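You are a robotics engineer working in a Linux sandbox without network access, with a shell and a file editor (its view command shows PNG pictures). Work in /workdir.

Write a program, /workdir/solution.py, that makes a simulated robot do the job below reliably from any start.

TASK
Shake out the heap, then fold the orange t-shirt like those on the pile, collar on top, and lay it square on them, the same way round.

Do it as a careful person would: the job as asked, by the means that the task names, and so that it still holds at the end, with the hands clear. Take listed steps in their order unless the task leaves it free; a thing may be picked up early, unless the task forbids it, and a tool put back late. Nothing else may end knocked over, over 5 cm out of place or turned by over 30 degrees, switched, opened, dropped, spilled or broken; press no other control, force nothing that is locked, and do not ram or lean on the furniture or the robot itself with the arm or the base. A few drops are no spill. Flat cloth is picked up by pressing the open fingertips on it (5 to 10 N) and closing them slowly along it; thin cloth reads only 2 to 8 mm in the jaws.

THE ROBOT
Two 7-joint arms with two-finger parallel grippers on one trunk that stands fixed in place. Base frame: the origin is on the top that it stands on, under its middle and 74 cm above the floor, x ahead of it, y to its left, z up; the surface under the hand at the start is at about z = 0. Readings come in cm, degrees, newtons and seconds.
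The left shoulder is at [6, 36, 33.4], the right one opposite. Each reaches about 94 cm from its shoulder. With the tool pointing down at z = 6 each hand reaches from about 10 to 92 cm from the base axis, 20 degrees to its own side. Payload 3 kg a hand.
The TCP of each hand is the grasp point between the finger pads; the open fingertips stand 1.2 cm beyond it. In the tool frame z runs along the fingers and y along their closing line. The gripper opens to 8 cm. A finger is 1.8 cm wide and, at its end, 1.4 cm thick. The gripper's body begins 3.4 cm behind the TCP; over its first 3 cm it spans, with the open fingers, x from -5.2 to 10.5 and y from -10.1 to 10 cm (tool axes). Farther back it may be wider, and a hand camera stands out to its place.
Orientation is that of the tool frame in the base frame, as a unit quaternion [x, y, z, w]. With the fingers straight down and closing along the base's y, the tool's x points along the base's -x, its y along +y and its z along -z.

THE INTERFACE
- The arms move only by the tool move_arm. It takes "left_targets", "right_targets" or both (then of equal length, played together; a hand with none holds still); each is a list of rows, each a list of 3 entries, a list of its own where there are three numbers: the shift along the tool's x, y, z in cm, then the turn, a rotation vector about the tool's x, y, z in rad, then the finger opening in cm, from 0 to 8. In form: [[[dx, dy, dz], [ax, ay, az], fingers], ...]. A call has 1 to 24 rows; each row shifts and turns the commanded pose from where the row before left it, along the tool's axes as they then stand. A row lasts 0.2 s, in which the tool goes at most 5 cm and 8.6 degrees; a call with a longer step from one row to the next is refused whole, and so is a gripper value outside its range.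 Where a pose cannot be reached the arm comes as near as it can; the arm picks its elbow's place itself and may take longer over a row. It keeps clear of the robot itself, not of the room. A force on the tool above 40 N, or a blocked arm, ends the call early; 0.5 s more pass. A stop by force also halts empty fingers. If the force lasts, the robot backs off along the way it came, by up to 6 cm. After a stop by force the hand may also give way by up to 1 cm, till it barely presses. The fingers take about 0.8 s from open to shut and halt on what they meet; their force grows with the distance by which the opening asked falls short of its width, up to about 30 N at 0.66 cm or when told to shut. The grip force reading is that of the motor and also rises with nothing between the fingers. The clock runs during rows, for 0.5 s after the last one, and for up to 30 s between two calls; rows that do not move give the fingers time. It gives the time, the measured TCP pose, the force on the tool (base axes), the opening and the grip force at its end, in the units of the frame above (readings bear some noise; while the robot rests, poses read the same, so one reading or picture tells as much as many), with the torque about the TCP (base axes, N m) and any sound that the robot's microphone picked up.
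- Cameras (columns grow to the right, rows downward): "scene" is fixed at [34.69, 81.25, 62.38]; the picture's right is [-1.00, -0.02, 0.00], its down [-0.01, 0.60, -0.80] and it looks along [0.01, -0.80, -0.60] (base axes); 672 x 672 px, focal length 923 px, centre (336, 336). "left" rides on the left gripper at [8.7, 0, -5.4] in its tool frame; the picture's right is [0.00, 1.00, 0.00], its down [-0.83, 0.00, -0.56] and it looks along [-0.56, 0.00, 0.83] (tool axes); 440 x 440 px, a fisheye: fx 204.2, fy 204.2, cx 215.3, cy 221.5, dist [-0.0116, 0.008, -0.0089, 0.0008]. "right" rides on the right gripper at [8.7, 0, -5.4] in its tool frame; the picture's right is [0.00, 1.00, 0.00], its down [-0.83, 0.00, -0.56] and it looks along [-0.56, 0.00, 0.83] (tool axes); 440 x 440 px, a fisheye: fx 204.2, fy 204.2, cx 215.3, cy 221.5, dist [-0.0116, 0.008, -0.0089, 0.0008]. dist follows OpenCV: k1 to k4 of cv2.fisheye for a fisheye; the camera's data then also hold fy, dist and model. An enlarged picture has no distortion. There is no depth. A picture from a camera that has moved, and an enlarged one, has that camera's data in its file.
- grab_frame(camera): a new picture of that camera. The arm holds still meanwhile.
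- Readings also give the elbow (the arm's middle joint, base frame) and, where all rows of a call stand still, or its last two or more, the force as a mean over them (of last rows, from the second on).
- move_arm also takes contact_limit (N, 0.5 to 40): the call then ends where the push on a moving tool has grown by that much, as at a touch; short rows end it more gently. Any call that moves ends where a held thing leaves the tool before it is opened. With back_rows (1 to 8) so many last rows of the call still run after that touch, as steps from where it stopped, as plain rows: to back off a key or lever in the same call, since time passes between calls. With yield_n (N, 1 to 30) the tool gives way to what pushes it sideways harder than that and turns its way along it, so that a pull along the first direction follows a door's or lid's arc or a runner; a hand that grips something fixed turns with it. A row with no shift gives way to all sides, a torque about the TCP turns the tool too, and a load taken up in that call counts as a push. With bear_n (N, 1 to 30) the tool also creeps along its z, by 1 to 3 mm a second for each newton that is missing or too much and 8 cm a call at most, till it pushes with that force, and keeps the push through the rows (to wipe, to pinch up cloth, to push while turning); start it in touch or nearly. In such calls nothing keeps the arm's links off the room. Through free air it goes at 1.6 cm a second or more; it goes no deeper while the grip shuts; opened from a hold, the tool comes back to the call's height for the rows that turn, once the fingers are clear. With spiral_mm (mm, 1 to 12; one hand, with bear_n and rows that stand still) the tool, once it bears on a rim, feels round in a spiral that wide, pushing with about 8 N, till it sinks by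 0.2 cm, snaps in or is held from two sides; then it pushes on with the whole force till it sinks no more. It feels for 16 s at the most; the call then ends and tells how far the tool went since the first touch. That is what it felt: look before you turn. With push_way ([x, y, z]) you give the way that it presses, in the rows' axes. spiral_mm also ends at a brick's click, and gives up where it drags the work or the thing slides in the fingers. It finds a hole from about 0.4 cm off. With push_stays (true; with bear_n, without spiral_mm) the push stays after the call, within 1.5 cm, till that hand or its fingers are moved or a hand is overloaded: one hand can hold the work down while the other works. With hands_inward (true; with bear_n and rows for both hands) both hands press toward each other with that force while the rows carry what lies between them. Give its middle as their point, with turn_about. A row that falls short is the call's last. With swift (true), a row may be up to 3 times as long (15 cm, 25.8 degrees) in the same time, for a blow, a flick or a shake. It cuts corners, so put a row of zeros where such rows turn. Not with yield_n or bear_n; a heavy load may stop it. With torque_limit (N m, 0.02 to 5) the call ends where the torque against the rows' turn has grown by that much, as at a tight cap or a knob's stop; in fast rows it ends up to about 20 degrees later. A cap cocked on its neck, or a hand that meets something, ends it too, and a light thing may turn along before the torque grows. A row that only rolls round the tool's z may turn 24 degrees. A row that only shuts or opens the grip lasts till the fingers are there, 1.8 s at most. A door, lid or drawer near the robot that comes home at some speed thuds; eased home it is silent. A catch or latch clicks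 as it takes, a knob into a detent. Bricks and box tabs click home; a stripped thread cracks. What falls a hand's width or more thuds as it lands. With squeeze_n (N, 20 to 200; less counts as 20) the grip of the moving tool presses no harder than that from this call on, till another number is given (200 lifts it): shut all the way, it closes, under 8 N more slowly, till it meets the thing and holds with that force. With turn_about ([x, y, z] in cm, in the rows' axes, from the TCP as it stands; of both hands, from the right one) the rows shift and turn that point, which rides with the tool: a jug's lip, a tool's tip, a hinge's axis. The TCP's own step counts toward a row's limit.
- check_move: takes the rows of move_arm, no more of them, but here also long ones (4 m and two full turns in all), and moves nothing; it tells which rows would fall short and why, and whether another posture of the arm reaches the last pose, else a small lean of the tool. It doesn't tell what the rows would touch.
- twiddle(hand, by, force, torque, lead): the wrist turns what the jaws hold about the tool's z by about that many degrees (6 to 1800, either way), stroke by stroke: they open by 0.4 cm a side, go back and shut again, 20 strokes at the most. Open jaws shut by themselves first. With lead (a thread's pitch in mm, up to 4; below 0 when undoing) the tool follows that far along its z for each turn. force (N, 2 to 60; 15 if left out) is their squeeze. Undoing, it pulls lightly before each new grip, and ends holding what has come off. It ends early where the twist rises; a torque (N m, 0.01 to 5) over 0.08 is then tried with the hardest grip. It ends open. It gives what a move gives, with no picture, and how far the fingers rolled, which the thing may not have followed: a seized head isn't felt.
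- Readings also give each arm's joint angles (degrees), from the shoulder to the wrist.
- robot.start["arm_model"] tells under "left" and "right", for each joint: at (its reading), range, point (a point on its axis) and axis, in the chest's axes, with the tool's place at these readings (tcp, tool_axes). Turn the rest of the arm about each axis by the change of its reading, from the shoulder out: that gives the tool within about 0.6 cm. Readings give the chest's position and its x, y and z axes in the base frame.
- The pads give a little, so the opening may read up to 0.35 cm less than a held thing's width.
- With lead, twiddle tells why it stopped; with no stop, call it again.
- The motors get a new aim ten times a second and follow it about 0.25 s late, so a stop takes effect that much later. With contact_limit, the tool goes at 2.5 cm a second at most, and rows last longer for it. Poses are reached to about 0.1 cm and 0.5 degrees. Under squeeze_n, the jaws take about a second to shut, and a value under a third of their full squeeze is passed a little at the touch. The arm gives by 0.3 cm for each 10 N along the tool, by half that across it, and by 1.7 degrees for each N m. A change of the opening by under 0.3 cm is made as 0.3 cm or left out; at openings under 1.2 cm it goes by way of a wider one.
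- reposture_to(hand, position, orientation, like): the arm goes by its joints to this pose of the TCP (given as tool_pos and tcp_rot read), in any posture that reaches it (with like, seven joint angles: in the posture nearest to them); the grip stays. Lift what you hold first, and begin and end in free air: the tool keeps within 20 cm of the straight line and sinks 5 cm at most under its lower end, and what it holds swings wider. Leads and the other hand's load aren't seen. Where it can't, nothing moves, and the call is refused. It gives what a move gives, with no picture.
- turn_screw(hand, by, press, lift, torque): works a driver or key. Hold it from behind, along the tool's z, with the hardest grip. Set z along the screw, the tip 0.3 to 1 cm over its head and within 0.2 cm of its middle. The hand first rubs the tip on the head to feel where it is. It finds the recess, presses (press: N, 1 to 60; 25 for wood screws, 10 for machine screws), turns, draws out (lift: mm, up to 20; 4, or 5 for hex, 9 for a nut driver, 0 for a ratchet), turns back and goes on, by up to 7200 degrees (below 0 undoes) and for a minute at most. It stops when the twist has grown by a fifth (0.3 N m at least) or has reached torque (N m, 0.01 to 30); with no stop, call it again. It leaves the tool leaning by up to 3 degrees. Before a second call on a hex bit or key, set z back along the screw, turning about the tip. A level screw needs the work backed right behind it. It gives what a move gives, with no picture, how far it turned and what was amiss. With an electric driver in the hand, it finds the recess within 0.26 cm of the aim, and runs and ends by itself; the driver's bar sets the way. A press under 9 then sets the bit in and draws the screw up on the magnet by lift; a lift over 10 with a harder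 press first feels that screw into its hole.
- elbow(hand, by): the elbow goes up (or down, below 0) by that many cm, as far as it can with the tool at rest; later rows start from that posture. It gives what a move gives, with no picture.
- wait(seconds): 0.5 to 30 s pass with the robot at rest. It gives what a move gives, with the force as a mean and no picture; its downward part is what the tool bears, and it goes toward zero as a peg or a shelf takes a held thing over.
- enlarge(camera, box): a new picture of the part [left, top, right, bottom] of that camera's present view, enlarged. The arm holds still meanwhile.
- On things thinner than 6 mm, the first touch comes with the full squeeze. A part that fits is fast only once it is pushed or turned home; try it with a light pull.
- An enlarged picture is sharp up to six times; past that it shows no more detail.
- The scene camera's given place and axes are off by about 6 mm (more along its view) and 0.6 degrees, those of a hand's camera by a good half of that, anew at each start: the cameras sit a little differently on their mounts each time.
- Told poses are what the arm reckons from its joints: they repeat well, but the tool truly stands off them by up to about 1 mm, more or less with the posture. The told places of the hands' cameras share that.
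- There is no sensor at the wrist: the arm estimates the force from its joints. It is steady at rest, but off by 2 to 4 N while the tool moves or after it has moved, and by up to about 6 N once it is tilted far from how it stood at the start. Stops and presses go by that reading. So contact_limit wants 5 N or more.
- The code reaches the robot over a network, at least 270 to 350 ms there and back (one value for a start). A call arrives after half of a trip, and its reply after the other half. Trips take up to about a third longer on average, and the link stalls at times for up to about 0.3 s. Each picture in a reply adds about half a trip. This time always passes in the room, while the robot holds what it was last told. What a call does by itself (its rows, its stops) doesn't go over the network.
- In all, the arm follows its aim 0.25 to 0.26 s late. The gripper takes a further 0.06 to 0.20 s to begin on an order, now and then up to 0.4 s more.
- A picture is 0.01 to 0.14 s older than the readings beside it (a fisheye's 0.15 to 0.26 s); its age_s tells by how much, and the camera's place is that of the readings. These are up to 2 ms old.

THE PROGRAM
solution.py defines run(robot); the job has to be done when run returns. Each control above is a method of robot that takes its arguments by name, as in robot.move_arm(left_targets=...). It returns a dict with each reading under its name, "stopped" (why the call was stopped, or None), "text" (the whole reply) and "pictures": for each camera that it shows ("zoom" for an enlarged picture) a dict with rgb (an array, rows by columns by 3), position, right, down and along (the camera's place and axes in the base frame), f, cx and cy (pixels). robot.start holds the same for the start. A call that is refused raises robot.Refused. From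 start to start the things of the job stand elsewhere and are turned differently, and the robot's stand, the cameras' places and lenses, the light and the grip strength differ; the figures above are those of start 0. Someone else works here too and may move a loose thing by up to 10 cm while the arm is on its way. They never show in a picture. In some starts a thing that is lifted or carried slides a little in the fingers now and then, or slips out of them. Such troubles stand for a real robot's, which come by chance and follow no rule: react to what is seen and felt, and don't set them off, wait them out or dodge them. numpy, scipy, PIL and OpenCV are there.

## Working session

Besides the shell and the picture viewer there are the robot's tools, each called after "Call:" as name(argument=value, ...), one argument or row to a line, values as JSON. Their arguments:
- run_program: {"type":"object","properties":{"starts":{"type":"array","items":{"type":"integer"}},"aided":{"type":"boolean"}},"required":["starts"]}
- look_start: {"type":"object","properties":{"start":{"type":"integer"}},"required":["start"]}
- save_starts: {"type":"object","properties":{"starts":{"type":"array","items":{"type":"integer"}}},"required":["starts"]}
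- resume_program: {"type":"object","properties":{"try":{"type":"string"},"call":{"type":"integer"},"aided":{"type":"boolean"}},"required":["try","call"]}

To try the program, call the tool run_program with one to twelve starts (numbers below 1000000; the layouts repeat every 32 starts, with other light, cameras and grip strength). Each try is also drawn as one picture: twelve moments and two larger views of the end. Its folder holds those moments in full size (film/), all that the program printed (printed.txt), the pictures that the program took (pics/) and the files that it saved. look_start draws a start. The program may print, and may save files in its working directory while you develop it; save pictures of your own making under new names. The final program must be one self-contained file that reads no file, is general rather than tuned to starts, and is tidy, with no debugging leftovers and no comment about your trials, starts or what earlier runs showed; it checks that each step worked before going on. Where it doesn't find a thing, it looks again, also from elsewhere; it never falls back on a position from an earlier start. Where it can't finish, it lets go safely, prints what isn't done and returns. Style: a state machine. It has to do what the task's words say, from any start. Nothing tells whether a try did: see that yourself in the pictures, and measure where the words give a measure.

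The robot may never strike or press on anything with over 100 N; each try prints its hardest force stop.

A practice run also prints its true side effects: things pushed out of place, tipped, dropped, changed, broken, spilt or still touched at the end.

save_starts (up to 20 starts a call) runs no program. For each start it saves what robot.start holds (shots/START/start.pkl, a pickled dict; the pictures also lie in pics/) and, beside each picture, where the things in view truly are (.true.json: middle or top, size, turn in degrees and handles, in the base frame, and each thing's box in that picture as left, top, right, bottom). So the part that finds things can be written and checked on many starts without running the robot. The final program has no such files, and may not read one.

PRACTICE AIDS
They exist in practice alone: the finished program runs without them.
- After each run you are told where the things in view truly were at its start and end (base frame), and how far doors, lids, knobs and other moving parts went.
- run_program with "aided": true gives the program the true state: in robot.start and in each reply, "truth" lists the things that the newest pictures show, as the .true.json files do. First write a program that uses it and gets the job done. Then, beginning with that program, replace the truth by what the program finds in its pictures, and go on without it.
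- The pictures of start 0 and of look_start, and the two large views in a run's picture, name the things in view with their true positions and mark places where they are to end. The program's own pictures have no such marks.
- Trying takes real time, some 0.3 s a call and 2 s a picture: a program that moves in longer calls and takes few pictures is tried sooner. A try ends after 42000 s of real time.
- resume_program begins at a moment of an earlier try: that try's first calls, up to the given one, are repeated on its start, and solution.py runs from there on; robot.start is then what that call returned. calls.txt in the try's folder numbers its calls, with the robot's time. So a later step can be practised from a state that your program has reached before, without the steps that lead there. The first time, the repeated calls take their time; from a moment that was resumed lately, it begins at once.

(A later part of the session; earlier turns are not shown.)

```bash
cd /workdir; sed -n 1,340p src/d_task.py
```

```text
# ---------------------------------------------------------------- the job

PRESS_HEIGHT = 2.3
EDGE_BITE = 1.0         # how far inside an edge the open jaws are centred
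EDGE_DRIFT = 1.6        # their shift while closing, which keeps the finger on the cloth still
END_BITE = 4.8          # how much of a thick pack's end is gathered between the jaws
FOLD_SHIFT = 1.6        # how far that grip moves a fold toward its upper half
HEM_MARGIN = 1.7        # how far above the hem the shirt's sides are taken to spread it
HEM_ROOM = 9.0          # what jaws that close along the shirt need between its hem and the wall
SPLAY = 25.0            # how far the wrists of two hands side by side lean apart
PILE_RIM = 0.7          # the lower shirts stand out of the top one by this much
TIME_FOR_FRESH_STARTS = 650.0
TIME_LIMIT = 1000.0


def closing_along(way):
    """The yaw at which the fingers close along this direction."""
    return bearing(way) - 90


def turns_of(yaws):
    """Every way round that the hands can be turned with their fingers closing along the same lines."""
    choices = [[wrapped(yaw, 180) + half_turn for half_turn in (-180, 0, 180)] for yaw in yaws.values()]
    return [dict(zip(yaws, choice)) for choice in product(*choices)]


def pair(x, y, z, span, yaws):
    """A step with the closed hands side by side, span apart."""
    return {h: Aim(vec(x, y + SIDE[h] * span / 2, z), yaws[h], 0.0) for h in HANDS}


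def arc(starts, ends, count, rise=0.75):
    """Steps that swing held cloth over a fold line, from the start aims to the end aims."""
    steps = []
    for angle in np.pi * np.arange(1, count + 1) / count:
        step = {}
        for hand, end in ends.items():
            chord = end.place - starts[hand].place
            place = starts[hand].place + chord * (1 - np.cos(angle)) / 2
            step[hand] = end.to(place + [0, 0, rise * np.linalg.norm(chord) / 2 * np.sin(angle)])
        steps.append(step)
    return steps


class Job:
    """The state machine: each state is a method that returns the next state's name.

    Every state that handles the shirt is followed by one that looks at the outcome and chooses the next.
    """
    LOOKING_STATES = ("survey", "inspect", "inspect_sides", "inspect_packet", "check")

    def __init__(self, robot):
        self.arms = Arms(robot)
        self.room = self.arms.room
        self.table_colours = {hand: PlanView(robot.start["pictures"][hand], 0, (22, 48, -10, 50)).table_colour
                              for hand in HANDS}
        self.start_picture = robot.start["pictures"]["right"]
        self.shirt_near = vec(38, 28)
        self.shirt = self.ends = self.hem = self.spread = self.packet = self.handle = self.side = None
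        self.strip_length = 0.0
        self.history = []       # the steps carried out since the shirt was last hung up by one corner
        self.trail = []         # the way that the hands have come with the cloth
        self.last_look = "survey"
        self.troubles = 0
        self.left_to_do = "the shirt is not shaken out, folded or laid on the pile"

    # ------------------------------------------------------------ looking

    def view(self, hand, picture, height, box=None):
        box = box or (2, self.room.wall - 0.5, self.room.right + 0.5, self.room.left - 0.5)
        return PlanView(picture, height, box, self.table_colours[hand])

    def lookout(self, over):
        return Aim(vec(np.clip(over[0] + 4, 34, self.room.wall - 13), over[1], 38), 0.0, 8.0, (10.0, 0.0))

    def out_of_the_way(self, hand, ys):
        """Where a hand waits while the other one works at these distances to the left."""
        y = SIDE[hand] * max(np.max(SIDE[hand] * np.asarray(ys)) + 29, 20)
        return self.lookout((32, np.clip(y, self.room.right + 14, self.room.left - 4)))

    def go_look(self, hand, over):
        """Takes one camera over a place, and the other hand out of its way."""
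        y = np.clip(over[1], self.room.right + 16, self.room.left - 14)
        goal = {hand: self.lookout((over[0], y)), OTHER[hand]: self.out_of_the_way(OTHER[hand], y)}
        if any(np.linalg.norm(goal[h].place - self.arms.place(h)) > 3 or abs(self.arms.aims[h].yaw) > 5
               for h in HANDS):
            self.travel(goal)

    def travel(self, goal):
        """Moves empty hands through the air; when their ways cross, one after the other."""
        self.arms.raise_elbows()
        here = self.arms.aims
        clear = {h: here[h].to(at(here[h].place, max(here[h].place[2], 13))) for h in HANDS}
        over = {h: aim.to(at(aim.place, max(aim.place[2], 13))) for h, aim in goal.items()}
        routes = [[clear, over]]
        routes += [[clear, {first: over[first]}, over] for first in HANDS]
        routes += [[clear, {first: over[first].to(over[first].place + [0, 14 * SIDE[first], 8])},
                    {OTHER[first]: over[OTHER[first]]}, over] for first in HANDS]
        least = self.room.effort([clear, over])
        efforts = []
        for route in routes:
            efforts.append(self.room.effort(self.arms.track(route, 8.0)[1:]))
            if efforts[-1] < least + 6:
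                break
        self.arms.move(routes[int(np.argmin(efforts))], mind_elbows=True)

    def orange_things(self, hand, picture, height):
        view = self.view(hand, picture, height)
        shapes = view.blobs(view.orange(), 60)
        return [shape for shape in shapes
                if shape.area > 220 or all(np.linalg.norm(shape.centre - pot) > 9 for pot in self.room.pots)]

    def find_shirt(self, height=0.6):
        """The shirt's outline, seen from straight above."""
        places = [self.shirt_near, vec(36, 30), vec(36, 0), vec(36, -32), vec(56, 10)]
        centred = False
        while places:
            over = places.pop(0)
            hand = "left" if over[1] > -12 else "right"
            self.go_look(hand, over)
            shapes = self.orange_things(hand, self.arms.picture(hand), height)
            if not shapes:
                continue
            self.shirt_near = shapes[0].centre
            if not centred and np.linalg.norm(self.lookout(self.shirt_near).place - self.arms.place(hand)) > 7:
                places.insert(0, self.shirt_near)
                centred = True
                continue
            rim = shapes[0].outline[::8]
            rim = rim + 2.5 * (rim - self.shirt_near) / np.linalg.norm(rim - self.shirt_near, axis=1)[:, None]
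            picture = self.arms.picture(hand, np.c_[rim, np.full(len(rim), height)])
            self.shirt = (self.orange_things(hand, picture, height) or shapes)[0]
            return self.shirt
        raise Trouble("the orange shirt is nowhere to be seen")

    def find_pile(self):
        """Measures the pile and notes the pots beside it."""
        known = [self.room.pile.centre] if self.room.pile else []
        for over in known + [vec(34, -32), vec(50, -40), vec(30, -15), vec(36, 20)]:
            hand = "right" if over[1] < 10 else "left"
            self.go_look(hand, over)
            picture = self.arms.picture(hand)
            pile = find_pile(self.view(hand, picture, PILE_HEIGHT - 0.2))
            if pile:
                self.room.pile = pile
                tops = self.view(hand, picture, POT_HEIGHT - 2)
                self.room.pots = [shape.centre for shape in tops.blobs(tops.orange(), 50)
                                  if shape.area < 220 and shape.centre[1] < pile.centre[1]]
                return pile
        raise Trouble("the pile is nowhere to be seen")

    def pile_edge(self, near=0.0, far=200.0):
        """How far to the left the pile reaches between these distances from the robot."""
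        pile = self.room.pile
        side = np.array([pile.place(a * pile.length, b * pile.width)
                         for a in np.linspace(-0.52, 0.52, 15) for b in np.linspace(-0.5, 0.56, 9)])
        return max(side[(side[:, 0] > near) & (side[:, 0] < far), 1], default=-60.0)

    def off_the_pile(self, place, way):
        """The first place along this way where open fingers have room beside the pile, unless it lies on it."""
        pile = self.room.pile
        places = [place + step * way for step in range(5)]
        return next((p for p in places if pile.covers(p) or pile.excess(p) > 4), places[-1])

    def fold_line(self, down):
        """How far from the middle the sides are folded. The lower half is a little narrower, to stay hidden."""
        return (self.room.pile.width + PILE_RIM) / 2 - np.interp(down, [CUFF_DOWN, SHIRT_LENGTH], [-0.15, 0.7])

    def room_at_the_hem(self):
        return self.room.wall - self.spread.place(self.spread.length, 0)[0]

    def lowest_grip(self, margin):
        """How far down the shirt its sides are taken: above a turned-back hem, and this far from the wall."""
        length = self.spread.length
        return min(length - max(2.5, (SHIRT_LENGTH - length) / 2), self.room.wall - margin - self.spread.top[0])

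    def edge(self, side, ideal, first, last):
        """Of the points between first and last that lie about farthest out on a side, the one nearest to ideal.

        All are distances down from the collar; the point comes as its distances down and out.
        """
        outline = self.shirt.outline
        down, aside = self.spread.local(outline)
        aside = np.where((down > first) & (down < last), SIDE[side] * aside, -100)
        by_the_pile = np.array([self.room.pile.excess(point) < 3.5 for point in outline])
        index = np.argmin(np.abs(down - ideal) - 0.5 * aside + 100 * (aside < aside.max() - 3) + 20 * by_the_pile)
        return down[index], aside[index]

    def overhangs(self, side):
        """Where to take the hem's part and the sleeve's part of a side, if they lie well beyond the fold line."""
        lowest = self.lowest_grip(5.0)
        points = [self.edge(side, lowest, ARMPIT_DOWN + 3, lowest + 0.3), self.edge(side, CUFF_DOWN, 0, ARMPIT_DOWN)]
        return [(down, aside) for down, aside in points if aside > self.fold_line(down) + 1.5]

    def end_grips(self, middle, way, span, height, lean):
        """Grips, still without a yaw, for the end of a thick pack that faces this way.

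        One finger of each hand stands on the pack and stays there; the other one comes from beyond its end.
        """
        across = leftward(left_of(way))
        ahead, aside = ((self.shirt.outline - middle) @ np.stack([way, across], 1)).T
        ends = {h: ahead[np.argmax(ahead - 20 * np.maximum(np.abs(aside - SIDE[h] * span / 2) - 0.9, 0))] for h in HANDS}
        anchor = min(ends.values()) - END_BITE
        gaps = {h: min(ends[h] + 1.1 - anchor, 8.0) for h in HANDS}
        return {h: Aim(at(middle + (anchor + gaps[h] / 2) * way + SIDE[h] * span / 2 * across, height), 0.0, gaps[h],
                       tuple(SPLAY * SIDE[h] * across + lean * way), True, (0.4 - gaps[h] / 2) * way) for h in HANDS}

    # ------------------------------------------------------------ handling

    def with_idle_hand(self, plan):
        """A plan (a list of steps) completed by a waiting place for the hand that it doesn't use."""
        idle = {OTHER[h]: self.out_of_the_way(OTHER[h], [step[h].place[1] for step in plan])
                for h in plan[0] if OTHER[h] not in plan[0]}
        return [{**step, **idle} for step in plan]

    def easiest(self, plans, drawbacks=None):
        """The plan that strains the arms least; after trouble, the runners-up get their turn."""
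        efforts = np.array([self.room.effort(self.with_idle_hand(plan)) for plan in plans])
        if not plans or efforts.min() >= IMPOSSIBLE:
            raise Trouble("the hands have no room to take the shirt there")
        efforts += [sum(abs(aim.yaw) for aim in plan[0].values()) / 200 for plan in plans]
        efforts += drawbacks or 0
        good = [index for index in np.argsort(efforts) if efforts[index] < efforts.min() + 10 + 20 * self.troubles]
        return plans[good[self.troubles % len(good)]]

    def take(self, plan, least=0.0, force=7.0):
        """Pinches the cloth at a plan's first step, and makes sure that every hand has some.

        At the first go, it has to be at least that thick.
        """
        for hand in plan[0]:
            if self.arms.twist(hand) > 60:
                # There the upper arm stands upright, and can roll back without a swing of the elbow.
                self.go_look(hand, (32, -7 * SIDE[hand]))
        self.travel(self.with_idle_hand(plan)[0])
        if min(self.arms.pinch(plan[0], force).values()) < max(0.08, least * (not self.troubles)):
            raise Trouble("a pinch caught too little cloth")
        self.trail = [{h: self.arms.aims[h].to(self.arms.place(h) + [0, 0, 1]) for h in plan[0]}]

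    def carry(self, steps, slack=1.5, **options):
        """Moves with the cloth held, to within slack of the last step, and makes sure that it is still held."""
        hands = list(self.trail[0])
        lift_off = list(self.trail) if len(self.trail) == 1 else []
        self.trail += [{h: step[h] for h in hands} for step in steps]
        steps = lift_off + steps
        for tries_left in (2, 1, 0):
            try:
                self.arms.move(steps, **options)
                break
            except Trouble as trouble:
                misses = [max(np.linalg.norm(self.arms.place(h) - step[h].place) for h in hands) for step in steps]
                if misses[-1] < slack:
                    break
                if not (tries_left and isinstance(trouble, FellShort)):
                    raise
                steps = steps[np.argmin(misses) + (min(misses) < 6):] or steps[-1:]
        if any(self.arms.gap(hand) < 0.05 for hand in hands):
            raise Trouble("the cloth slipped out of the fingers")

    def let_go(self, hands, opening=3.0, stroke=(0, 0)):
        """Opens the hands, strokes the cloth that they held flat, draws the fingers out, and lifts them."""
        arms, self.trail = self.arms, []
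        with suppress(Trouble):
            arms.move([{**{h: arms.aims[h].to(arms.place(h) - back * arms.axes(h)[:, 2] + share * at(stroke, 0),
                                              gap=opening) for h in hands}, "rows": rows}
                       for back, share, rows in ((0.2, 0, 3), (0.7, 0.2, 1), (0.7, 1, 2), (4.5, 1, 1))], keep_lean=True)
        if any(arms.gap(hand) < opening / 2 for hand in hands):
            arms.move([{h: arms.aims[h].to(arms.place(h), gap=opening) for h in hands}], keep_lean=True)
        with suppress(Trouble):
            arms.move([{h: arms.aims[h].to(arms.place(h) + [0, 0, 6], lean=tuple(arms.lean(h))) for h in hands}])

    def shake(self):
        held = {hand: self.arms.aims[hand] for hand in self.trail[0]}
        jerks = [{h: aim.to(aim.place - [0, 0, dip]) for h, aim in held.items()} for dip in (9, 9, 0, 0) * 2]
        self.arms.move(jerks, speed=12.0, keep_lean=True, swift=True)

    def start_afresh(self, handle):
        """Has the shirt hung up again by the corner near this place."""
        self.handle = handle
        self.left_to_do = "the shirt is not folded or laid on the pile"
        return "hang"

    # ------------------------------------------------------------ states: shaking out

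    def survey(self):
        """Finds the walls, the table's edge and the pile."""
        self.arms.move([{h: aim.to(at(aim.place, 38)) for h, aim in self.arms.aims.items()}], keep_lean=True)
        x, y, _ = self.start_picture["position"]
        self.room.wall = table_end(self.view("right", self.start_picture, 0, (x - 5, 110, y - 15, y + 15)),
                                   0, 1) or self.room.wall
        self.go_look("right", (32, -30))
        left, right = (self.arms.picture(hand) for hand in HANDS)
        self.room.wall = table_end(self.view("right", right, 0, (25, 110, -22, 8)), 0, 1) or self.room.wall
        self.room.left = table_end(self.view("left", left, 0, (16, 45, 20, 100)), 1, 1) or self.room.left
        self.room.right = -100.0
        beyond_pile = self.find_pile().corners()[:, 1].min() - 3
        self.room.right = table_end(self.view("right", right, 0, (14, 45, -100, beyond_pile)), 1, -1) or -60.0
        shapes = self.orange_things("left", left, 3.0)
        if shapes:
            self.shirt_near = shapes[0].centre
        return "inspect"

    def inspect(self):
        """Looks how the shirt lies, and chooses what brings it nearer to lying open."""
        shirt = self.find_shirt()
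        if not self.history:
            return "hang"
        just_hung = self.history[-1] == "hang"
        self.hem = find_hem(shirt)
        if self.hem and not just_hung:
            return "spread_out"
        self.ends = far_ends(shirt) if just_hung else next_ends(shirt)
        # It is drawn out to its full length only if it hung by a cuff or by a corner of the hem.
        long_enough = np.linalg.norm(self.ends[0] - self.ends[1]) > (40 if just_hung else 28)
        if long_enough and self.history.count("shake_open") < 4:
            return "shake_open"
        return self.start_afresh(far_ends(shirt)[0])

    def hang(self):
        """Lifts the shirt by one corner, shakes it, and draws it out along the table."""
        x, end = min(38.0, self.room.wall - 19), max(-18.0, self.pile_edge(20, 48) + 7)
        corners = flaps(self.shirt)
        if self.handle is not None:
            corners.sort(key=lambda flap: np.linalg.norm(flap[0] - self.handle))
        plans, drawbacks = [], []
        for rank, (corner, along, inward) in enumerate(corners[:3]):
            grip = corner + 2.3 * along + 1.3 * inward
            height = PRESS_HEIGHT + 1.0 * bool(self.history) + PILE_HEIGHT * self.room.pile.covers(grip)
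            above = np.maximum(grip + 8 * unit(self.shirt.centre - corner), [32, -100])
            turn = wrapped(90 - bearing(self.shirt.centre - corner))
            for hand, share in product(HANDS, (1, 0)):
                for yaws in turns_of({hand: closing_along(along)}):
                    first, last = yaws[hand], yaws[hand] + share * turn
                    plans.append([{hand: Aim(at(grip, height), first, 3.0, tuple(-15 * inward), exact=True)},
                                  {hand: Aim(at(grip, 22), first, 0.0)}, {hand: Aim(at(above, 55), last, 0.0)},
                                  {hand: Aim(vec(x, end + 36, 57), last, 0.0)}, {hand: Aim(vec(x, end, 3), last, 0.0)}])
                    drawbacks.append((30 if self.handle is None else 150) * rank + 6 * (1 - share))
        plan = self.easiest(plans, drawbacks)
        hanging, drawn_out = plan[-2:]
```

```bash
cd /workdir; sed -n 340,700p src/d_task.py
```

```text
        hanging, drawn_out = plan[-2:]
        self.take(plan)
        self.history, self.handle = [], None
        self.carry(plan[1:-1])
        self.shake()
        self.carry([{h: aim.to(aim.place + [0, 2, -12]) for h, aim in hanging.items()},
                    {h: aim.to(aim.place + [0, 2, 6]) for h, aim in drawn_out.items()}, drawn_out])
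        self.let_go(drawn_out)
        self.shirt_near = vec(x, end + 22)
        return "inspect"

    def shake_open(self):
        """Holds the shirt up by two ends, shakes it open, and lays it down with its lower end to the wall."""
        ends = dict(zip(HANDS, self.ends))
        inward = {h: self.shirt.inward(ends[h]) for h in HANDS}
        grips = {h: self.off_the_pile(ends[h] + 2.4 * inward[h], inward[h]) for h in HANDS}
        # Close to the wall, there is room only for the gripper's narrow side.
        closing = {h: bearing(inward[h]) if grips[h][0] < self.room.wall - 9.5 else 0.0 for h in HANDS}
        span = min(np.linalg.norm(grips["left"] - grips["right"]) + 0.5, SLEEVE_SPAN - 3)
        turns = {h: wrapped(-SIDE[h] * 90 - bearing(inward[h])) for h in HANDS}
        y = max(0.0, self.pile_edge() + 22)
        far = min(54.0, self.room.wall - 11)

        def plan_for(yaws, share, near):
            after = {h: yaws[h] + share * turns[h] for h in HANDS}
            lay = [(far - 5, 50), (far, 35), (near, max(near + 33 - far, 7)), (near, 7)]
            return ([{h: Aim(at(grips[h], PRESS_HEIGHT), yaws[h], 4.0, exact=True) for h in HANDS}]
                    + [pair(x, y, z, span, after) for x, z in lay])

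        choices = list(product(turns_of(closing), (1, 0.4), (0, 3, 6)))
        plan = self.easiest([plan_for(yaws, share, max(far - 24, 22) + more) for yaws, share, more in choices],
                            [20 * (1 - share) + 3 * more for _, share, more in choices])
        self.take(plan)
        self.carry([{h: aim.to(at(aim.place, 20), gap=0.0) for h, aim in plan[0].items()}, plan[1]])
        self.shake()
        self.carry(plan[2:])
        self.let_go(HANDS)
        self.shirt_near = vec(far - 14, y)
        return "inspect"

    def spread_out(self):
        """Shakes the shirt by its sides at the hem, and spreads it back up with the collar toward the robot."""
        hem, outline, wall = self.hem, self.shirt.outline, self.room.wall
        outward = {h: SIDE[h] * leftward(left_of(hem.up)) for h in HANDS}
        # Near the wall the sides are taken higher up: the fingers need room, and so does the collar by the mast.
        margin = max(HEM_MARGIN, hem.middle[0] + abs(hem.up[1]) * hem.width / 2 - wall + 4.5, SHIRT_LENGTH + 10.8 - wall)
        grips = {}
        for hand in HANDS:
            beside = hem.middle + margin * hem.up + (hem.width / 2 + 1) * outward[hand]
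            grips[hand] = outline[np.argmin(np.linalg.norm(outline - beside, axis=1))] - EDGE_BITE * outward[hand]
        span = np.linalg.norm(grips["left"] - grips["right"]) - 2 * EDGE_DRIFT + 0.7
        turn = wrapped(90 - bearing(outward["left"]))
        hang = SHIRT_LENGTH - margin - 1.8
        far = min(np.clip(wall - HEM_ROOM - 3.5, 50.5, 60), wall - max(4.3, margin + 0.5))

        def plan_for(yaws, near):
            y = max(0.0, self.pile_edge() + 20, self.pile_edge(near + 8, near + 32) + 26.5)
            # With room to spare the collar touches down on the move and is drawn a little farther, else at near.
            hover = np.clip((far - near - hang) / 2 + 0.5, -0.2, 2)
            swing = [(max(29 - near, 12), 13), (3, 4), (0, hover), (5, -2.5), (13, -9)]
            lay = [(near + x, hang + z) for x, z in swing] + [(far, 3.0), (far, 2.6)]
            return ([{h: Aim(at(grips[h], PRESS_HEIGHT), yaws[h], 3.5, exact=True, drift=-EDGE_DRIFT * outward[h])
                      for h in HANDS}] + [pair(x, y, z, span, {h: yaws[h] + turn for h in HANDS}) for x, z in lay])

        choices = list(product(turns_of(dict.fromkeys(HANDS, closing_along(outward["left"]))), (0, 1.5, 3, 5, 8)))
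        plan = self.easiest([plan_for(yaws, max(7.0, far - hang - 7) + more) for yaws, more in choices],
                            [5 * more for _, more in choices])
        self.take(plan)
        self.carry([{h: aim.to(at(self.arms.place(h)[:2] + 6 * hem.up, 22), gap=0.0,
                               yaw=(aim.yaw + plan[1][h].yaw) / 2) for h, aim in plan[0].items()}, plan[1]])
        self.shake()
        self.carry([plan[2], {**plan[3], "rows": 3}, {**plan[3], "rows": 2}], slack=6.0, speed=3.5)
        self.carry(plan[4:], slack=6.0, speed=9.5, swift=True)
        self.let_go(HANDS)
        self.spread = Spread(np.mean([plan[-1][h].place[:2] for h in HANDS], 0) - [hang, 0], vec(1, 0))
        self.shirt_near = self.spread.place(SHIRT_LENGTH / 2, 0)
        self.left_to_do = "the shirt is not folded or laid on the pile"
        return "inspect_sides"

    # ------------------------------------------------------------ states: folding

    def inspect_sides(self):
        """Looks at the shirt lying back up, and chooses whether to lay it anew or what to fold."""
        since_laid = list(takewhile(lambda step: step != "spread_out", self.history[::-1]))
        folds = {side: since_laid.count(f"fold_side {side}") for side in HANDS}
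        shirt = self.find_shirt(0.6 + 0.15 * sum(map(bool, folds.values())))
        reach = {side: self.fold_line(SHIRT_LENGTH) if folds[side] else SHIRT_HALF_WIDTH - 0.5 for side in HANDS}
        self.spread = spread = fit_spread(shirt, self.spread, (reach["left"] - reach["right"]) / 2)
        self.shirt_near = spread.place(spread.length / 2, 0)
        if find_sun(shirt) is not None and not since_laid:
            return self.start_afresh(spread.place(CUFF_DOWN, CUFF_ASIDE))
        if spread.length < 30 or abs(bearing(spread.down)) > 20 or self.troubles > 3:
            return self.start_afresh(spread.place(CUFF_DOWN, -CUFF_ASIDE))
        crumpled = shirt.area < 0.8 * SHIRT_AREA
        if not since_laid and (crumpled or not spread.collar_shows or abs(bearing(spread.down)) > 9):
            self.hem = find_hem(shirt) or Hem(spread.place(spread.length, 0), -spread.down, 2 * SHIRT_HALF_WIDTH)
            if self.history.count("spread_out") < 3 - crumpled:
                return "spread_out"
            if crumpled:
                return self.start_afresh(spread.place(CUFF_DOWN, -CUFF_ASIDE))
        if "draw_in" not in since_laid:
            self.strip_length = spread.length
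            for self.side in HANDS:
                if self.overhangs(self.side) and folds[self.side] < 3:
                    return "fold_side"
        return "draw_in" if self.room_at_the_hem() < HEM_ROOM and since_laid.count("draw_in") < 3 else "fold_hem"

    def fold_side(self):
        """Folds what lies beyond one side's fold line onto the back, one hand at the hem and one at the cuff."""
        spread, way = self.spread, SIDE[self.side]

        def plan_for(points, yaws):
            grips, ends = {}, {}
            for hand, (down, aside) in points.items():
                # Part of the flap goes into the roll of the fold, which is looser where one hand works alone.
                line, alone = self.fold_line(down), len(points) == 1
                end = line - max((0.88 - 0.03 * way) * (aside - EDGE_BITE - EDGE_DRIFT - line) + 1.8 * alone, 2.6)
                grips[hand] = Aim(at(spread.place(down, way * (aside - EDGE_BITE)), PRESS_HEIGHT), yaws[hand], 3.5,
                                  exact=True, drift=-EDGE_DRIFT * way * left_of(spread.down))
                ends[hand] = Aim(at(spread.place(down, way * end), 2.8 - 0.2 * way), yaws[hand], 0.0)
            return [grips] + arc(grips, ends, 2)

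        points = self.overhangs(self.side)
        choices = [(hands, yaws) for hands in [("left",), ("right",), *permutations(HANDS)][:2 * len(points)]
                   for yaws in turns_of(dict.fromkeys(hands, bearing(spread.down)))]
        plan = self.easiest([plan_for(dict(zip(hands, points)), yaws) for hands, yaws in choices],
                            [45 * (len(points) - len(hands)) for hands, _ in choices])
        self.take(plan)
        self.carry(arc(self.arms.aims, plan[-1], 8))
        self.let_go(plan[0])
        return "inspect_sides"

    def draw_in(self):
        """Draws the strip's end away from the wall by its sides. That leaves a wave in it, and room behind the hem."""
        spread, shift = self.spread, HEM_ROOM + 2.2 - self.room_at_the_hem()

        def plan_for(skew, down, yaws):
            """The jaws close askew, since the two grippers have no room in line."""
            grips, ends = {}, {}
            for hand in HANDS:
                drift = -SIDE[hand] * left_of(heading(bearing(spread.down) + skew))
                edge = self.edge(hand, down, down - 1, down + 1)[1]
                place = spread.place(down - drift @ spread.down, SIDE[hand] * (edge - 0.9))
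                grips[hand] = Aim(at(place, 2.7), yaws[hand], 5.0, (0, 15 * SIDE[hand]), True, drift)
                ends[hand] = grips[hand].to(at(place + drift - shift * spread.down, 3.2), gap=0.0)
            return [grips] + arc(grips, ends, 2)

        lowest = min(spread.length - 8, self.room.wall - 11 - spread.top[0])
        choices = [(skew, lowest - less, yaws) for skew, less in product((-42, 42, -28, 28), (0, 2))
                   for yaws in turns_of(dict.fromkeys(HANDS, bearing(spread.down) + skew))]
        plan = self.easiest([plan_for(*choice) for choice in choices], [2 * (lowest - down) for _, down, _ in choices])
        self.take(plan, force=8.0)
        self.carry(arc(self.arms.aims, plan[-1], 6), speed=3.0)
        self.let_go(HANDS)
        return "inspect_sides"

    def fold_hem(self):
        """Takes the strip by its end, and folds its lower half up over the back."""
        spread, pile = self.spread, self.room.pile
        low, wave = spread.length - END_BITE, max(self.strip_length - spread.length, 0)
        edges = [self.edge(h, low, low - 1, low + 1)[1] for h in HANDS]
        span = np.clip(sum(edges) - 4.6, 11.5, 13)
        end = self.end_grips(spread.place(low, (edges[0] - edges[1]) / 2), spread.down, span, 2.7, 0)
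        taken = np.mean([spread.local(grip.place[:2] + grip.drift)[0] for grip in end.values()]) + 0.88 * wave
        landing = pile.length + SHIRT_LENGTH / 2 + 4.2 - taken

        def plan_for(yaws):
            grips = {h: replace(grip, yaw=yaws[h]) for h, grip in end.items()}
            ends = {h: Aim(at(spread.place(landing, SIDE[h] * (span / 2 + 0.4)), 4.4), yaws[h], 0.0,
                           tuple(SPLAY * SIDE[h] * left_of(spread.down) + 15 * spread.down)) for h in HANDS}
            return [grips] + arc(grips, ends, 2)

        plan = self.easiest([plan_for(yaws) for yaws in turns_of(dict.fromkeys(HANDS, closing_along(spread.down)))])
        self.take(plan, least=0.2, force=8.0)
        # The hands rise until a wave in the strip is taken up, and then follow the same arc as without one.
        taut = {h: aim.to(aim.place + at(wave * spread.down, 0)) for h, aim in self.arms.aims.items()}
        self.carry([step for step in arc(taut, plan[-1], 14) if step["left"].place[0] < self.arms.place("left")[0]],
                   speed=4.0)
        self.let_go(HANDS, 4.0, -4.5 * spread.down)
        self.shirt_near = spread.place(pile.length / 2, 0)
        self.left_to_do = "the shirt is folded but not laid on the pile"
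        return "inspect_packet"

    # ------------------------------------------------------------ states: laying it on the pile

    def inspect_packet(self):
        """Measures the pile once more, and the folded shirt lying face down."""
        with suppress(Trouble):
            self.find_pile()
        pile, shirt = self.room.pile, self.find_shirt(1.3)
        self.packet = packet = box_around(shirt, -self.spread.down)
        if pile.covers(packet.centre):
            return "check"
        if packet.length > 30 and self.history.count("fold_hem") < 3:
            return "inspect_sides"
        if (abs(packet.length + FOLD_SHIFT - pile.length - PILE_RIM) < 3.5 and abs(packet.width - pile.width) < 4
                and packet.excess(shirt.outline) < 4 and self.troubles <= 3):
            return "stack"
        return self.start_afresh(packet.place(-packet.length / 2, -packet.width / 2))

    def stack(self):
        """Lifts the folded shirt by its fold, and lays it on the pile collar first, which turns its front up.

        Where the hands reach that far, the collar touches down beyond its place, so that the front is drawn smooth.
        """
        packet, pile = self.packet, self.room.pile
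        floor = PILE_HEIGHT * pile.covers(packet.centre)
        length = packet.length + (-FOLD_SHIFT if floor else FOLD_SHIFT)
        span, hang = np.clip(packet.width - 4.8, 12, 13.5), length - 2.3
        across = leftward(left_of(packet.forward))
        fold = self.end_grips(packet.centre, -packet.forward, span, floor + 2.8, 5 if floor else 10)
        turn = wrapped(bearing(pile.forward) - bearing(packet.forward), 180)

        def over_pile(ahead, z, yaws):
            return {h: Aim(at(pile.place(ahead, SIDE[h] * (span / 2 + 0.4)), PILE_HEIGHT + z), yaws[h] + turn, 0.0,
                           tuple(SPLAY * SIDE[h] * left_of(pile.forward))) for h in HANDS}

        def plans_for(yaws):
            grips = {h: replace(grip, yaw=yaws[h]) for h, grip in fold.items()}
            lift = [{h: aim.to(at(aim.place[:2] + aim.drift + back * packet.forward + 0.4 * SIDE[h] * across, z),
                               gap=0.0, lean=tuple(SPLAY * SIDE[h] * across)) for h, aim in grips.items()}
                    for back, z in ((1.5, floor + 10), (6.5, floor + 19), (3.5, PILE_HEIGHT + hang + 3.5))]
            short = next((short for short in np.arange(0, 6, 0.5)
                          if self.room.effort([over_pile(length / 2 + 3 - short, hang + 0.5, yaws)]) < 40), 6)
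            far, near = length / 2 + 3 - short, 5.1 - length / 2 - np.clip(short - 2.2, 0, 1.5)
            back = max(2.5 - short, 1.0)
            lay = [(far, hang + 3.2), (far, hang + 0.5), (far - back, hang - 1.7), (far - back - 7, hang - 8.7)]
            return [([grips] + lift + [over_pile(ahead, z, yaws) for ahead, z in
                                       lay + [(near + 2.8 + early, 5.6 + early), (near + early, 3.2 + early)]],
                     5 * early + 8 * short) for early in (0, 1.3, 2.6, 4)]

        choices = [choice for yaws in turns_of(dict.fromkeys(HANDS, closing_along(packet.forward)))
                   for choice in plans_for(yaws)]
        plan = self.easiest(*zip(*choices))
        self.take(plan, least=0.55, force=9.0)
        self.carry(plan[1:5], slack=3.0, speed=4.0)
        self.carry(plan[5:], slack=4.0, speed=3.0)
        self.shirt_near, self.last_look = pile.centre, "check"
        self.let_go(HANDS, 3.5, -3 * pile.forward)
        return "check"

    def check(self):
        """Compares the laid shirt with the pile under it."""
        pile = self.room.pile
        shirt = self.find_shirt(PILE_HEIGHT + 1.0)
        self.packet = laid = box_around(shirt, pile.forward)
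        sizes = vec(laid.length - pile.length, laid.width - pile.width) - PILE_RIM
        edges = np.abs(pile.local(laid.centre)) + np.abs(sizes) / 2
        showing = max((laid.excess(part.outline) for part in shirt.view.blobs(shirt.view.teal(), 10)), default=0.0)
        askew = abs(wrapped(bearing(laid.forward) - bearing(pile.forward)))
        # The print lies at its place only if the front is smooth and the collar is neither bent down nor aside.
        sun = find_sun(shirt)
        smooth = sun is not None and np.abs(laid.local(sun) - [laid.length / 2 - SUN_DOWN, 0]).max() < 1.8
        collar = find_collar(shirt, -laid.forward)
        centred = collar is None or abs(laid.local(collar)[1]) < 2.3
        neat = smooth and centred and np.abs(sizes).max() < 2.2 and laid.excess(shirt.outline) < 1.5
        if neat and max(*edges, showing) < 2.4 and askew < 9:
            self.left_to_do = None
            return "done"
        self.left_to_do = "the shirt does not lie neat and square on the pile"
        if neat and self.history.count("stack") < 2 and self.troubles < 3:
            return "stack"
        if self.arms.readings["time_s"] > TIME_FOR_FRESH_STARTS:
            return "done"
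        return self.start_afresh(laid.place(-laid.length / 2, laid.width / 2))

    # ------------------------------------------------------------ states: trouble

    def recover(self):
        """Takes whatever is still held back the way it came, lets go, and has the shirt looked at again."""
        trail, self.trail = self.trail, []
        if trail and any(self.arms.gap(hand) > 0.05 for hand in trail[0]):
            reached = np.argmin([sum(np.linalg.norm(aim.place - self.arms.place(h)) for h, aim in step.items())
                                 for step in trail])
            self.arms.move(trail[max(reached - 1, 0)::-1])
        busy = [hand for hand in HANDS if self.arms.gap(hand) < 2.5 or self.arms.place(hand)[2] < 10]
        if busy:
            with suppress(Trouble):
                self.arms.move([{h: self.arms.aims[h].to(self.arms.place(h) + [0, 0, 1]) for h in busy}], keep_lean=True)
            self.let_go(busy)
        return self.last_look

    def give_up(self):
        """Opens the hands where they are and lifts them clear."""
        for hand in HANDS:
            with suppress(Trouble):
                self.let_go([hand])
        return "done"

    def run(self, state="survey"):
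        while state != "done":
            if state in self.LOOKING_STATES:
                self.last_look = state
                if self.troubles > 12 or (self.arms.readings["time_s"] > TIME_LIMIT and state != "check"):
                    state = "give_up"
            try:
                following = getattr(self, state)()
                if state not in self.LOOKING_STATES and state != "recover":
                    self.history.append(f"{state} {self.side}" if state == "fold_side" else state)
                    self.troubles = 0
            except Trouble as trouble:
                print(f"{state}: {trouble}")
                self.troubles += 1
                following = "recover" if self.troubles <= 14 else "give_up"
            state = following
        print(f"Not done: {self.left_to_do}." if self.left_to_do else "The shirt lies folded on the pile.")


def run(robot):
    Job(robot).run()
```

```bash
cd /workdir; cat src/b_vision.py; cat tools/sub.py; cat tools/build.py
```

```text
# ---------------------------------------------------------------- seeing

def project(camera, points):
    """Pixel columns and rows of base-frame points; far outside where they can't be seen."""
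    rays = np.asarray(points, float) - camera["position"]
    x, y, z = (rays @ np.asarray(camera[axis]) for axis in ("right", "down", "along"))
    if camera.get("model") == "fisheye":
        radius = np.hypot(x, y) + 1e-9
        angle = np.arctan2(radius, z)
        bent = angle * np.polyval([*camera["dist"][::-1], 1.0], angle ** 2) / radius
        u, v, unseen = camera["f"] * bent * x, camera["fy"] * bent * y, angle > 1.05
    else:
        depth = np.maximum(z, 1e-6)
        u, v, unseen = camera["f"] * x / depth, camera["f"] * y / depth, z <= 0
    return np.where(unseen, -1e3, u + camera["cx"]), np.where(unseen, -1e3, v + camera["cy"])


class PlanView:
    """A picture redrawn as seen from straight above, true for things at one height.

    Rows run along x, columns along y. Colours are judged against the bare table's.
    """
    SCALE = 6.0

    def __init__(self, picture, height, box, table_colour=None):
        x0, x1, y0, y1 = box
        self.origin = vec(x0, y0)
        self.xs = np.arange(x0, x1, 1 / self.SCALE)
        self.ys = np.arange(y0, y1, 1 / self.SCALE)
        x, y = np.meshgrid(self.xs, self.ys, indexing="ij")
        u, v = project(picture, np.stack([x, y, np.full_like(x, height)], -1))
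        rows, columns = picture["rgb"].shape[:2]
        self.seen = (u >= 0) & (v >= 0) & (u <= columns - 1) & (v <= rows - 1)
        self.rgb = cv2.remap(np.ascontiguousarray(picture["rgb"]), u.astype("f4"), v.astype("f4"),
                             cv2.INTER_LINEAR, borderMode=cv2.BORDER_REPLICATE)
        smooth = cv2.GaussianBlur(self.rgb.astype("f4"), (0, 0), 1.0) + 2
        self.table_colour = np.median(smooth[self.seen], 0) if table_colour is None else table_colour
        self.red, self.green, self.blue = np.moveaxis(np.log(smooth / self.table_colour), -1, 0)

    def orange(self):
        return self.seen & (self.red - self.green > 0.42)

    def yellow(self):
        return self.seen & (self.green - self.blue > 0.55) & (self.red - self.green < 0.42)

    def teal(self):
        return self.seen & (self.green - (self.red + self.blue) / 2 > 0.085) & (self.red < self.green - 0.06)

    def places(self, mask):
        return self.origin + np.argwhere(mask) / self.SCALE

    def pixels(self, places):
        return (np.asarray(places) - self.origin) * self.SCALE

    def blobs(self, mask, least_area):
        """The connected patches of a mask, largest first, without holes or specks."""
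        disc = cv2.getStructuringElement(cv2.MORPH_ELLIPSE, (3, 3))
        mask = cv2.morphologyEx(mask.astype("u1"), cv2.MORPH_OPEN, disc)
        mask = cv2.morphologyEx(mask, cv2.MORPH_CLOSE, disc, iterations=2)
        contours, _ = cv2.findContours(mask, cv2.RETR_EXTERNAL, cv2.CHAIN_APPROX_NONE)
        shapes = [Shape(self, contour) for contour in contours
                  if cv2.contourArea(contour) > least_area * self.SCALE ** 2]
        return sorted(shapes, key=lambda shape: -shape.area)


class Shape:
    """A patch in a plan view, with its outline running anticlockwise in even steps."""
    STEP = 0.25

    def __init__(self, view, contour):
        self.view = view
        self.mask = cv2.drawContours(np.zeros(view.seen.shape, "u1"), [contour], 0, 1, -1) > 0
        self.points = view.places(self.mask)
        self.area = len(self.points) / view.SCALE ** 2
        self.centre = self.points.mean(0)
        line = view.origin + contour[:, 0, ::-1] / view.SCALE
        if cv2.contourArea(line.astype("f4"), oriented=True) < 0:
            line = line[::-1]
        line = ndimage.gaussian_filter1d(line, 1.5, axis=0, mode="wrap")
        line = np.vstack([line, line[:1]])
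        run = np.r_[0, np.cumsum(np.linalg.norm(np.diff(line, axis=0), axis=1))]
        even = np.arange(0, run[-1], self.STEP)
        self.outline = np.stack([np.interp(even, run, line[:, k]) for k in (0, 1)], 1)
        inside, outside = ndimage.distance_transform_edt(self.mask), ndimage.distance_transform_edt(~self.mask)
        self.depths = (inside - outside - np.where(self.mask, 0.5, -0.5)) / view.SCALE

    def depth(self, places):
        """How far inside the outline the places lie (below 0: outside)."""
        pixels = self.view.pixels(places)
        return ndimage.map_coordinates(self.depths, np.atleast_2d(pixels).T, order=1, mode="nearest")

    def along(self, distance):
        """For each outline point, the point that far on along the outline."""
        return np.roll(self.outline, -round(distance / self.STEP), axis=0)

    def turning(self, reach):
        """How sharply the outline bends at each point, judged over that reach; convex is above 0."""
        before, after = self.outline - self.along(-reach), self.along(reach) - self.outline
        cross = before[:, 0] * after[:, 1] - before[:, 1] * after[:, 0]
        return np.degrees(np.arctan2(cross, (before * after).sum(1)))

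    def corners(self, reach=3.0, least_turn=45.0):
        """Indices of the outline's convex corners."""
        turning = self.turning(reach)
        peak = ndimage.maximum_filter1d(turning, 2 * round(reach / self.STEP) + 1, mode="wrap")
        return np.flatnonzero((turning >= peak) & (turning > least_turn))

    def inward(self, corner, reach=6.0):
        """The way from a corner into the cloth behind it."""
        return unit(self.points[np.linalg.norm(self.points - corner, axis=1) < reach].mean(0) - corner)

    def farthest(self, way):
        return self.outline[np.argmax(self.outline @ way)]


@dataclass
class Box:
    """A folded shirt's footprint; forward points to its collar."""
    centre: np.ndarray
    forward: np.ndarray
    length: float
    width: float

    def place(self, ahead, aside):
        return self.centre + ahead * self.forward + aside * left_of(self.forward)

    def local(self, places):
        return (np.asarray(places)[..., :2] - self.centre) @ np.stack([self.forward, left_of(self.forward)], 1)

    def excess(self, places):
        """How far the farthest of these places lies outside the box."""
        return float(np.max(np.abs(self.local(places)) - vec(self.length, self.width) / 2))

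    def covers(self, place):
        return self.excess(place) < 0

    def corners(self):
        return np.array([self.place(a * self.length / 2, b * self.width / 2) for a in (1, -1) for b in (1, -1)])


def box_around(shape, forward):
    """The box round a folded shirt, squared up with its two long sides."""
    forward = unit(forward)
    for _ in range(3):
        axes = np.stack([forward, left_of(forward)], 1)
        ahead, aside = ((shape.outline - shape.centre) @ axes).T
        middle = np.abs(ahead - (ahead.max() + ahead.min()) / 2) < 0.33 * np.ptp(ahead)
        sides = [np.polyfit(ahead[middle & half], aside[middle & half], 1) for half in (aside > 0, aside < 0)]
        (slope_left, left), (slope_right, right) = sides
        forward = unit(forward + (slope_left + slope_right) / 2 * left_of(forward))
    core = np.abs(aside - (left + right) / 2) < 0.4 * (left - right)
    front, back = ahead.max(), np.median(ahead[core & (ahead < 0)])
    centre = shape.centre + axes @ [(front + back) / 2, (left + right) / 2]
    return Box(centre, axes[:, 0], front - back, left - right)


def find_pile(view):
    """The top shirt of the pile. Its collar is at the end where the shoulders cut the corners off."""
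    shapes = view.blobs(view.teal(), 250)
    if not shapes:
        return None
    shape = shapes[0]
    _, (a, b), angle = cv2.minAreaRect(shape.outline.astype("f4"))
    axis = heading(angle if a > b else angle + 90)
    ahead = shape.points @ axis
    if np.sum(ahead > ahead.max() - 1.5) > np.sum(ahead < ahead.min() + 1.5):
        axis = -axis
    box = box_around(shape, axis)
    return box if shape.area > 0.85 * box.length * box.width else None


def table_end(view, axis, way):
    """Where the blue top gives way to wall or floor, going along a base axis (way: 1 or -1)."""
    things = ndimage.binary_dilation(view.orange() | view.teal() | (view.green < -0.9), iterations=4)
    pallor = np.ma.array(2 * (view.red - view.blue) + view.green, mask=things | ~view.seen)
    profile = np.ma.median(pallor, axis=1 - axis).filled(np.nan)[::way]
    places = (view.xs, view.ys)[axis][::way]
    step = np.nan_to_num(profile[10:] - profile[:-10])
    if step.max() < 0.35:
        return None
    first = np.argmax(step > 0.35)
    near = profile[first:first + 22]
    return float(places[first + np.argmax(near > (near[0] + np.nanmedian(near[-6:])) / 2)])


@dataclass
class Hem:
    """A straight, square end as wide as the shirt. up points from it into the shirt."""
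    middle: np.ndarray
    up: np.ndarray
    width: float
    error: float = 0.0


def find_hem(shape):
    """The end of the outline that faces the wall and looks most like the hem, if any does."""
    outline, hems = shape.outline, []
    corners = shape.corners(3.0, 40)
    for i in corners:
        for j in corners:
            edge = np.roll(outline, -i, axis=0)[:(j - i) % len(outline) + 1]
            if not 24 < np.linalg.norm(edge[-1] - edge[0]) < 35 or len(edge) * Shape.STEP > 40:
                continue
            core = edge[10:-10]
            way = np.linalg.svd(core - core.mean(0), full_matrices=False)[2][0]
            way = way * np.sign(way @ (edge[-1] - edge[0]))
            axes = np.stack([way, left_of(way)], 1)
            steps = np.arange(10, 30)
            first, second = ((outline[k % len(outline)] - core.mean(0)) @ axes for k in (i - steps, j + steps))
            if min(first[-1, 1], second[-1, 1]) < 5.0:
                continue
            low, high = np.median(first[:, 0]), np.median(second[:, 0])
            ends = [core.mean(0) + side * way for side in (low, high)]
            error = (np.abs((core - core.mean(0)) @ axes[:, 1]).max() + np.ptp(first[:, 0]) / 2
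                     + np.ptp(second[:, 0]) / 2 + abs(high - low - 2 * SHIRT_HALF_WIDTH) / 2
                     + np.maximum(-shape.depth(ends) - 0.8, 0).sum())
            hems.append(Hem((ends[0] + ends[1]) / 2, axes[:, 1], high - low, error))
    return min((hem for hem in hems if hem.error < 4.3 and hem.up[0] < -0.5), key=lambda hem: hem.error, default=None)


@dataclass
class Spread:
    """The shirt lying straight: the middle between its collar's points, and the way to its hem."""
    top: np.ndarray
    down: np.ndarray
    length: float = SHIRT_LENGTH
    collar_shows: bool = False

    def place(self, down, aside):
        return self.top + np.multiply.outer(down, self.down) + np.multiply.outer(aside, left_of(self.down))

    def local(self, places):
        return ((np.asarray(places) - self.top) @ np.stack([self.down, left_of(self.down)], 1)).T


def find_collar(shape, down):
    """The middle between the collar's two points: a shallow notch at the top end, between sloping shoulders."""
    hull = cv2.convexHull(shape.outline.astype("f4"))[:, 0].astype(float)
    notches = []
    for a, b in zip(hull, np.roll(hull, -1, axis=0)):
        middle, inward = (a + b) / 2, left_of(unit(b - a))
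        notch = -shape.depth(middle)[0]
        shoulders = -shape.depth([middle + 8 * way * unit(b - a) for way in (1, -1)])
        if 6.5 < np.linalg.norm(b - a) < 11.5 and inward @ down > 0.9 and 0.25 < notch < 1.8 and shoulders.min() > 0.7:
            notches.append((notch, middle))
    return max(notches, key=lambda found: found[0])[1] if notches else None


def fit_spread(shape, guess, offset=0.0):
    """Finds the collar, and aims the middle line from there between the sides at the far end.

    offset tells how far the middle between the sides lies to the left of the shirt's own middle.
    """
    collar = find_collar(shape, guess.down)
    down, aside = guess.local(shape.points)
    top = collar
    if collar is None:
        top = guess.place(down.min(), 0 if guess.collar_shows else aside[down < down.min() + 3].mean())
    lower = np.abs(down - down.max() + 6.5) < 3
    end = guess.place(down[lower].mean(), aside[lower].mean() - offset)
    spread = Spread(top, unit(end - top), collar_shows=guess.collar_shows or collar is not None)
    down, aside = spread.local(shape.outline)
    return replace(spread, length=float(np.median(down[down > down.max() - 3])))


def find_sun(shape):
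    """The middle of the print's yellow sun, if the shirt shows its front."""
    points = shape.view.places(shape.view.yellow() & ndimage.binary_erosion(shape.mask, iterations=4))
    return np.median(points, 0) if len(points) > 1.5 * PlanView.SCALE ** 2 else None


def far_ends(shape):
    """The two points of the outline that lie farthest apart, the left one first."""
    hull = cv2.convexHull(shape.outline.astype("f4"))[:, 0].astype(float)
    apart = np.linalg.norm(hull[:, None] - hull[None], axis=2)
    ends = hull[list(np.unravel_index(apart.argmax(), apart.shape))]
    return ends[np.argsort(-ends[:, 1])]


def next_ends(shape):
    """For a shirt that was laid out askew: the corner that hung lowest, and the held end farther from it."""
    turning = shape.turning(3.0)
    lowest = shape.outline[np.argmax(0.08 * turning + shape.outline[:, 0])]
    held = max((shape.farthest(vec(-0.8, side)) for side in (1, -1)), key=lambda end: np.linalg.norm(end - lowest))
    return np.array(sorted([lowest, held], key=lambda end: -end[1]))


def flaps(shape):
    """Sharp corners that stand out of the outline, as cuffs do, best first.

    Each comes with the way along its straighter edge and the way from that edge into the cloth.
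    """
    sharpness = np.minimum(shape.turning(2.0), shape.turning(4.0))
    found = []
    for index in shape.corners(2.0, 35):
        corner = shape.outline[index]
        edges = []
        for way in (1, -1):
            run = shape.outline[(index + way * np.arange(2, 28)) % len(shape.outline)]
            along = unit(run[-1] - run[0])
            edges.append((np.abs((run - run[0]) @ left_of(along)).max(), along, way * left_of(along)))
        _, along, inward = min(edges, key=lambda edge: edge[0])
        found.append((sharpness[index] + 3 * np.linalg.norm(corner - shape.centre), corner, along, inward))
    return [flap[1:] for flap in sorted(found, key=lambda flap: -flap[0])]

def sub(f,a,b,n=1):
    s=open(f).read(); assert s.count(a)>=1,(f,a); assert n==0 or s.count(a)==n,(f,a,s.count(a)); open(f,'w').write(s.replace(a,b))
def between(f,a,b,new):
    s=open(f).read(); i=s.index(a); j=s.index(b,i); open(f,'w').write(s[:i]+new+s[j:])
A,B,C,D=['/workdir/src/'+n+'.py' for n in ('a_base','b_vision','c_motion','d_task')]
import glob,sys
# build.py final | build.py "dict(stop=[..],resume=('013_start0',24))" [extra.py]
src=''.join(open(f).read() for f in sorted(glob.glob('/workdir/src/[a-z]_*.py')))
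if sys.argv[1]!='final':
    src+=open('/workdir/tools/hooks.py').read().replace('__CFG__',sys.argv[1])
    for f in sys.argv[2:]: src+=open(f).read()
open('/workdir/solution.py','w').write(src);compile(src,'s','exec');print(len(src.split('\n')),'lines')
```

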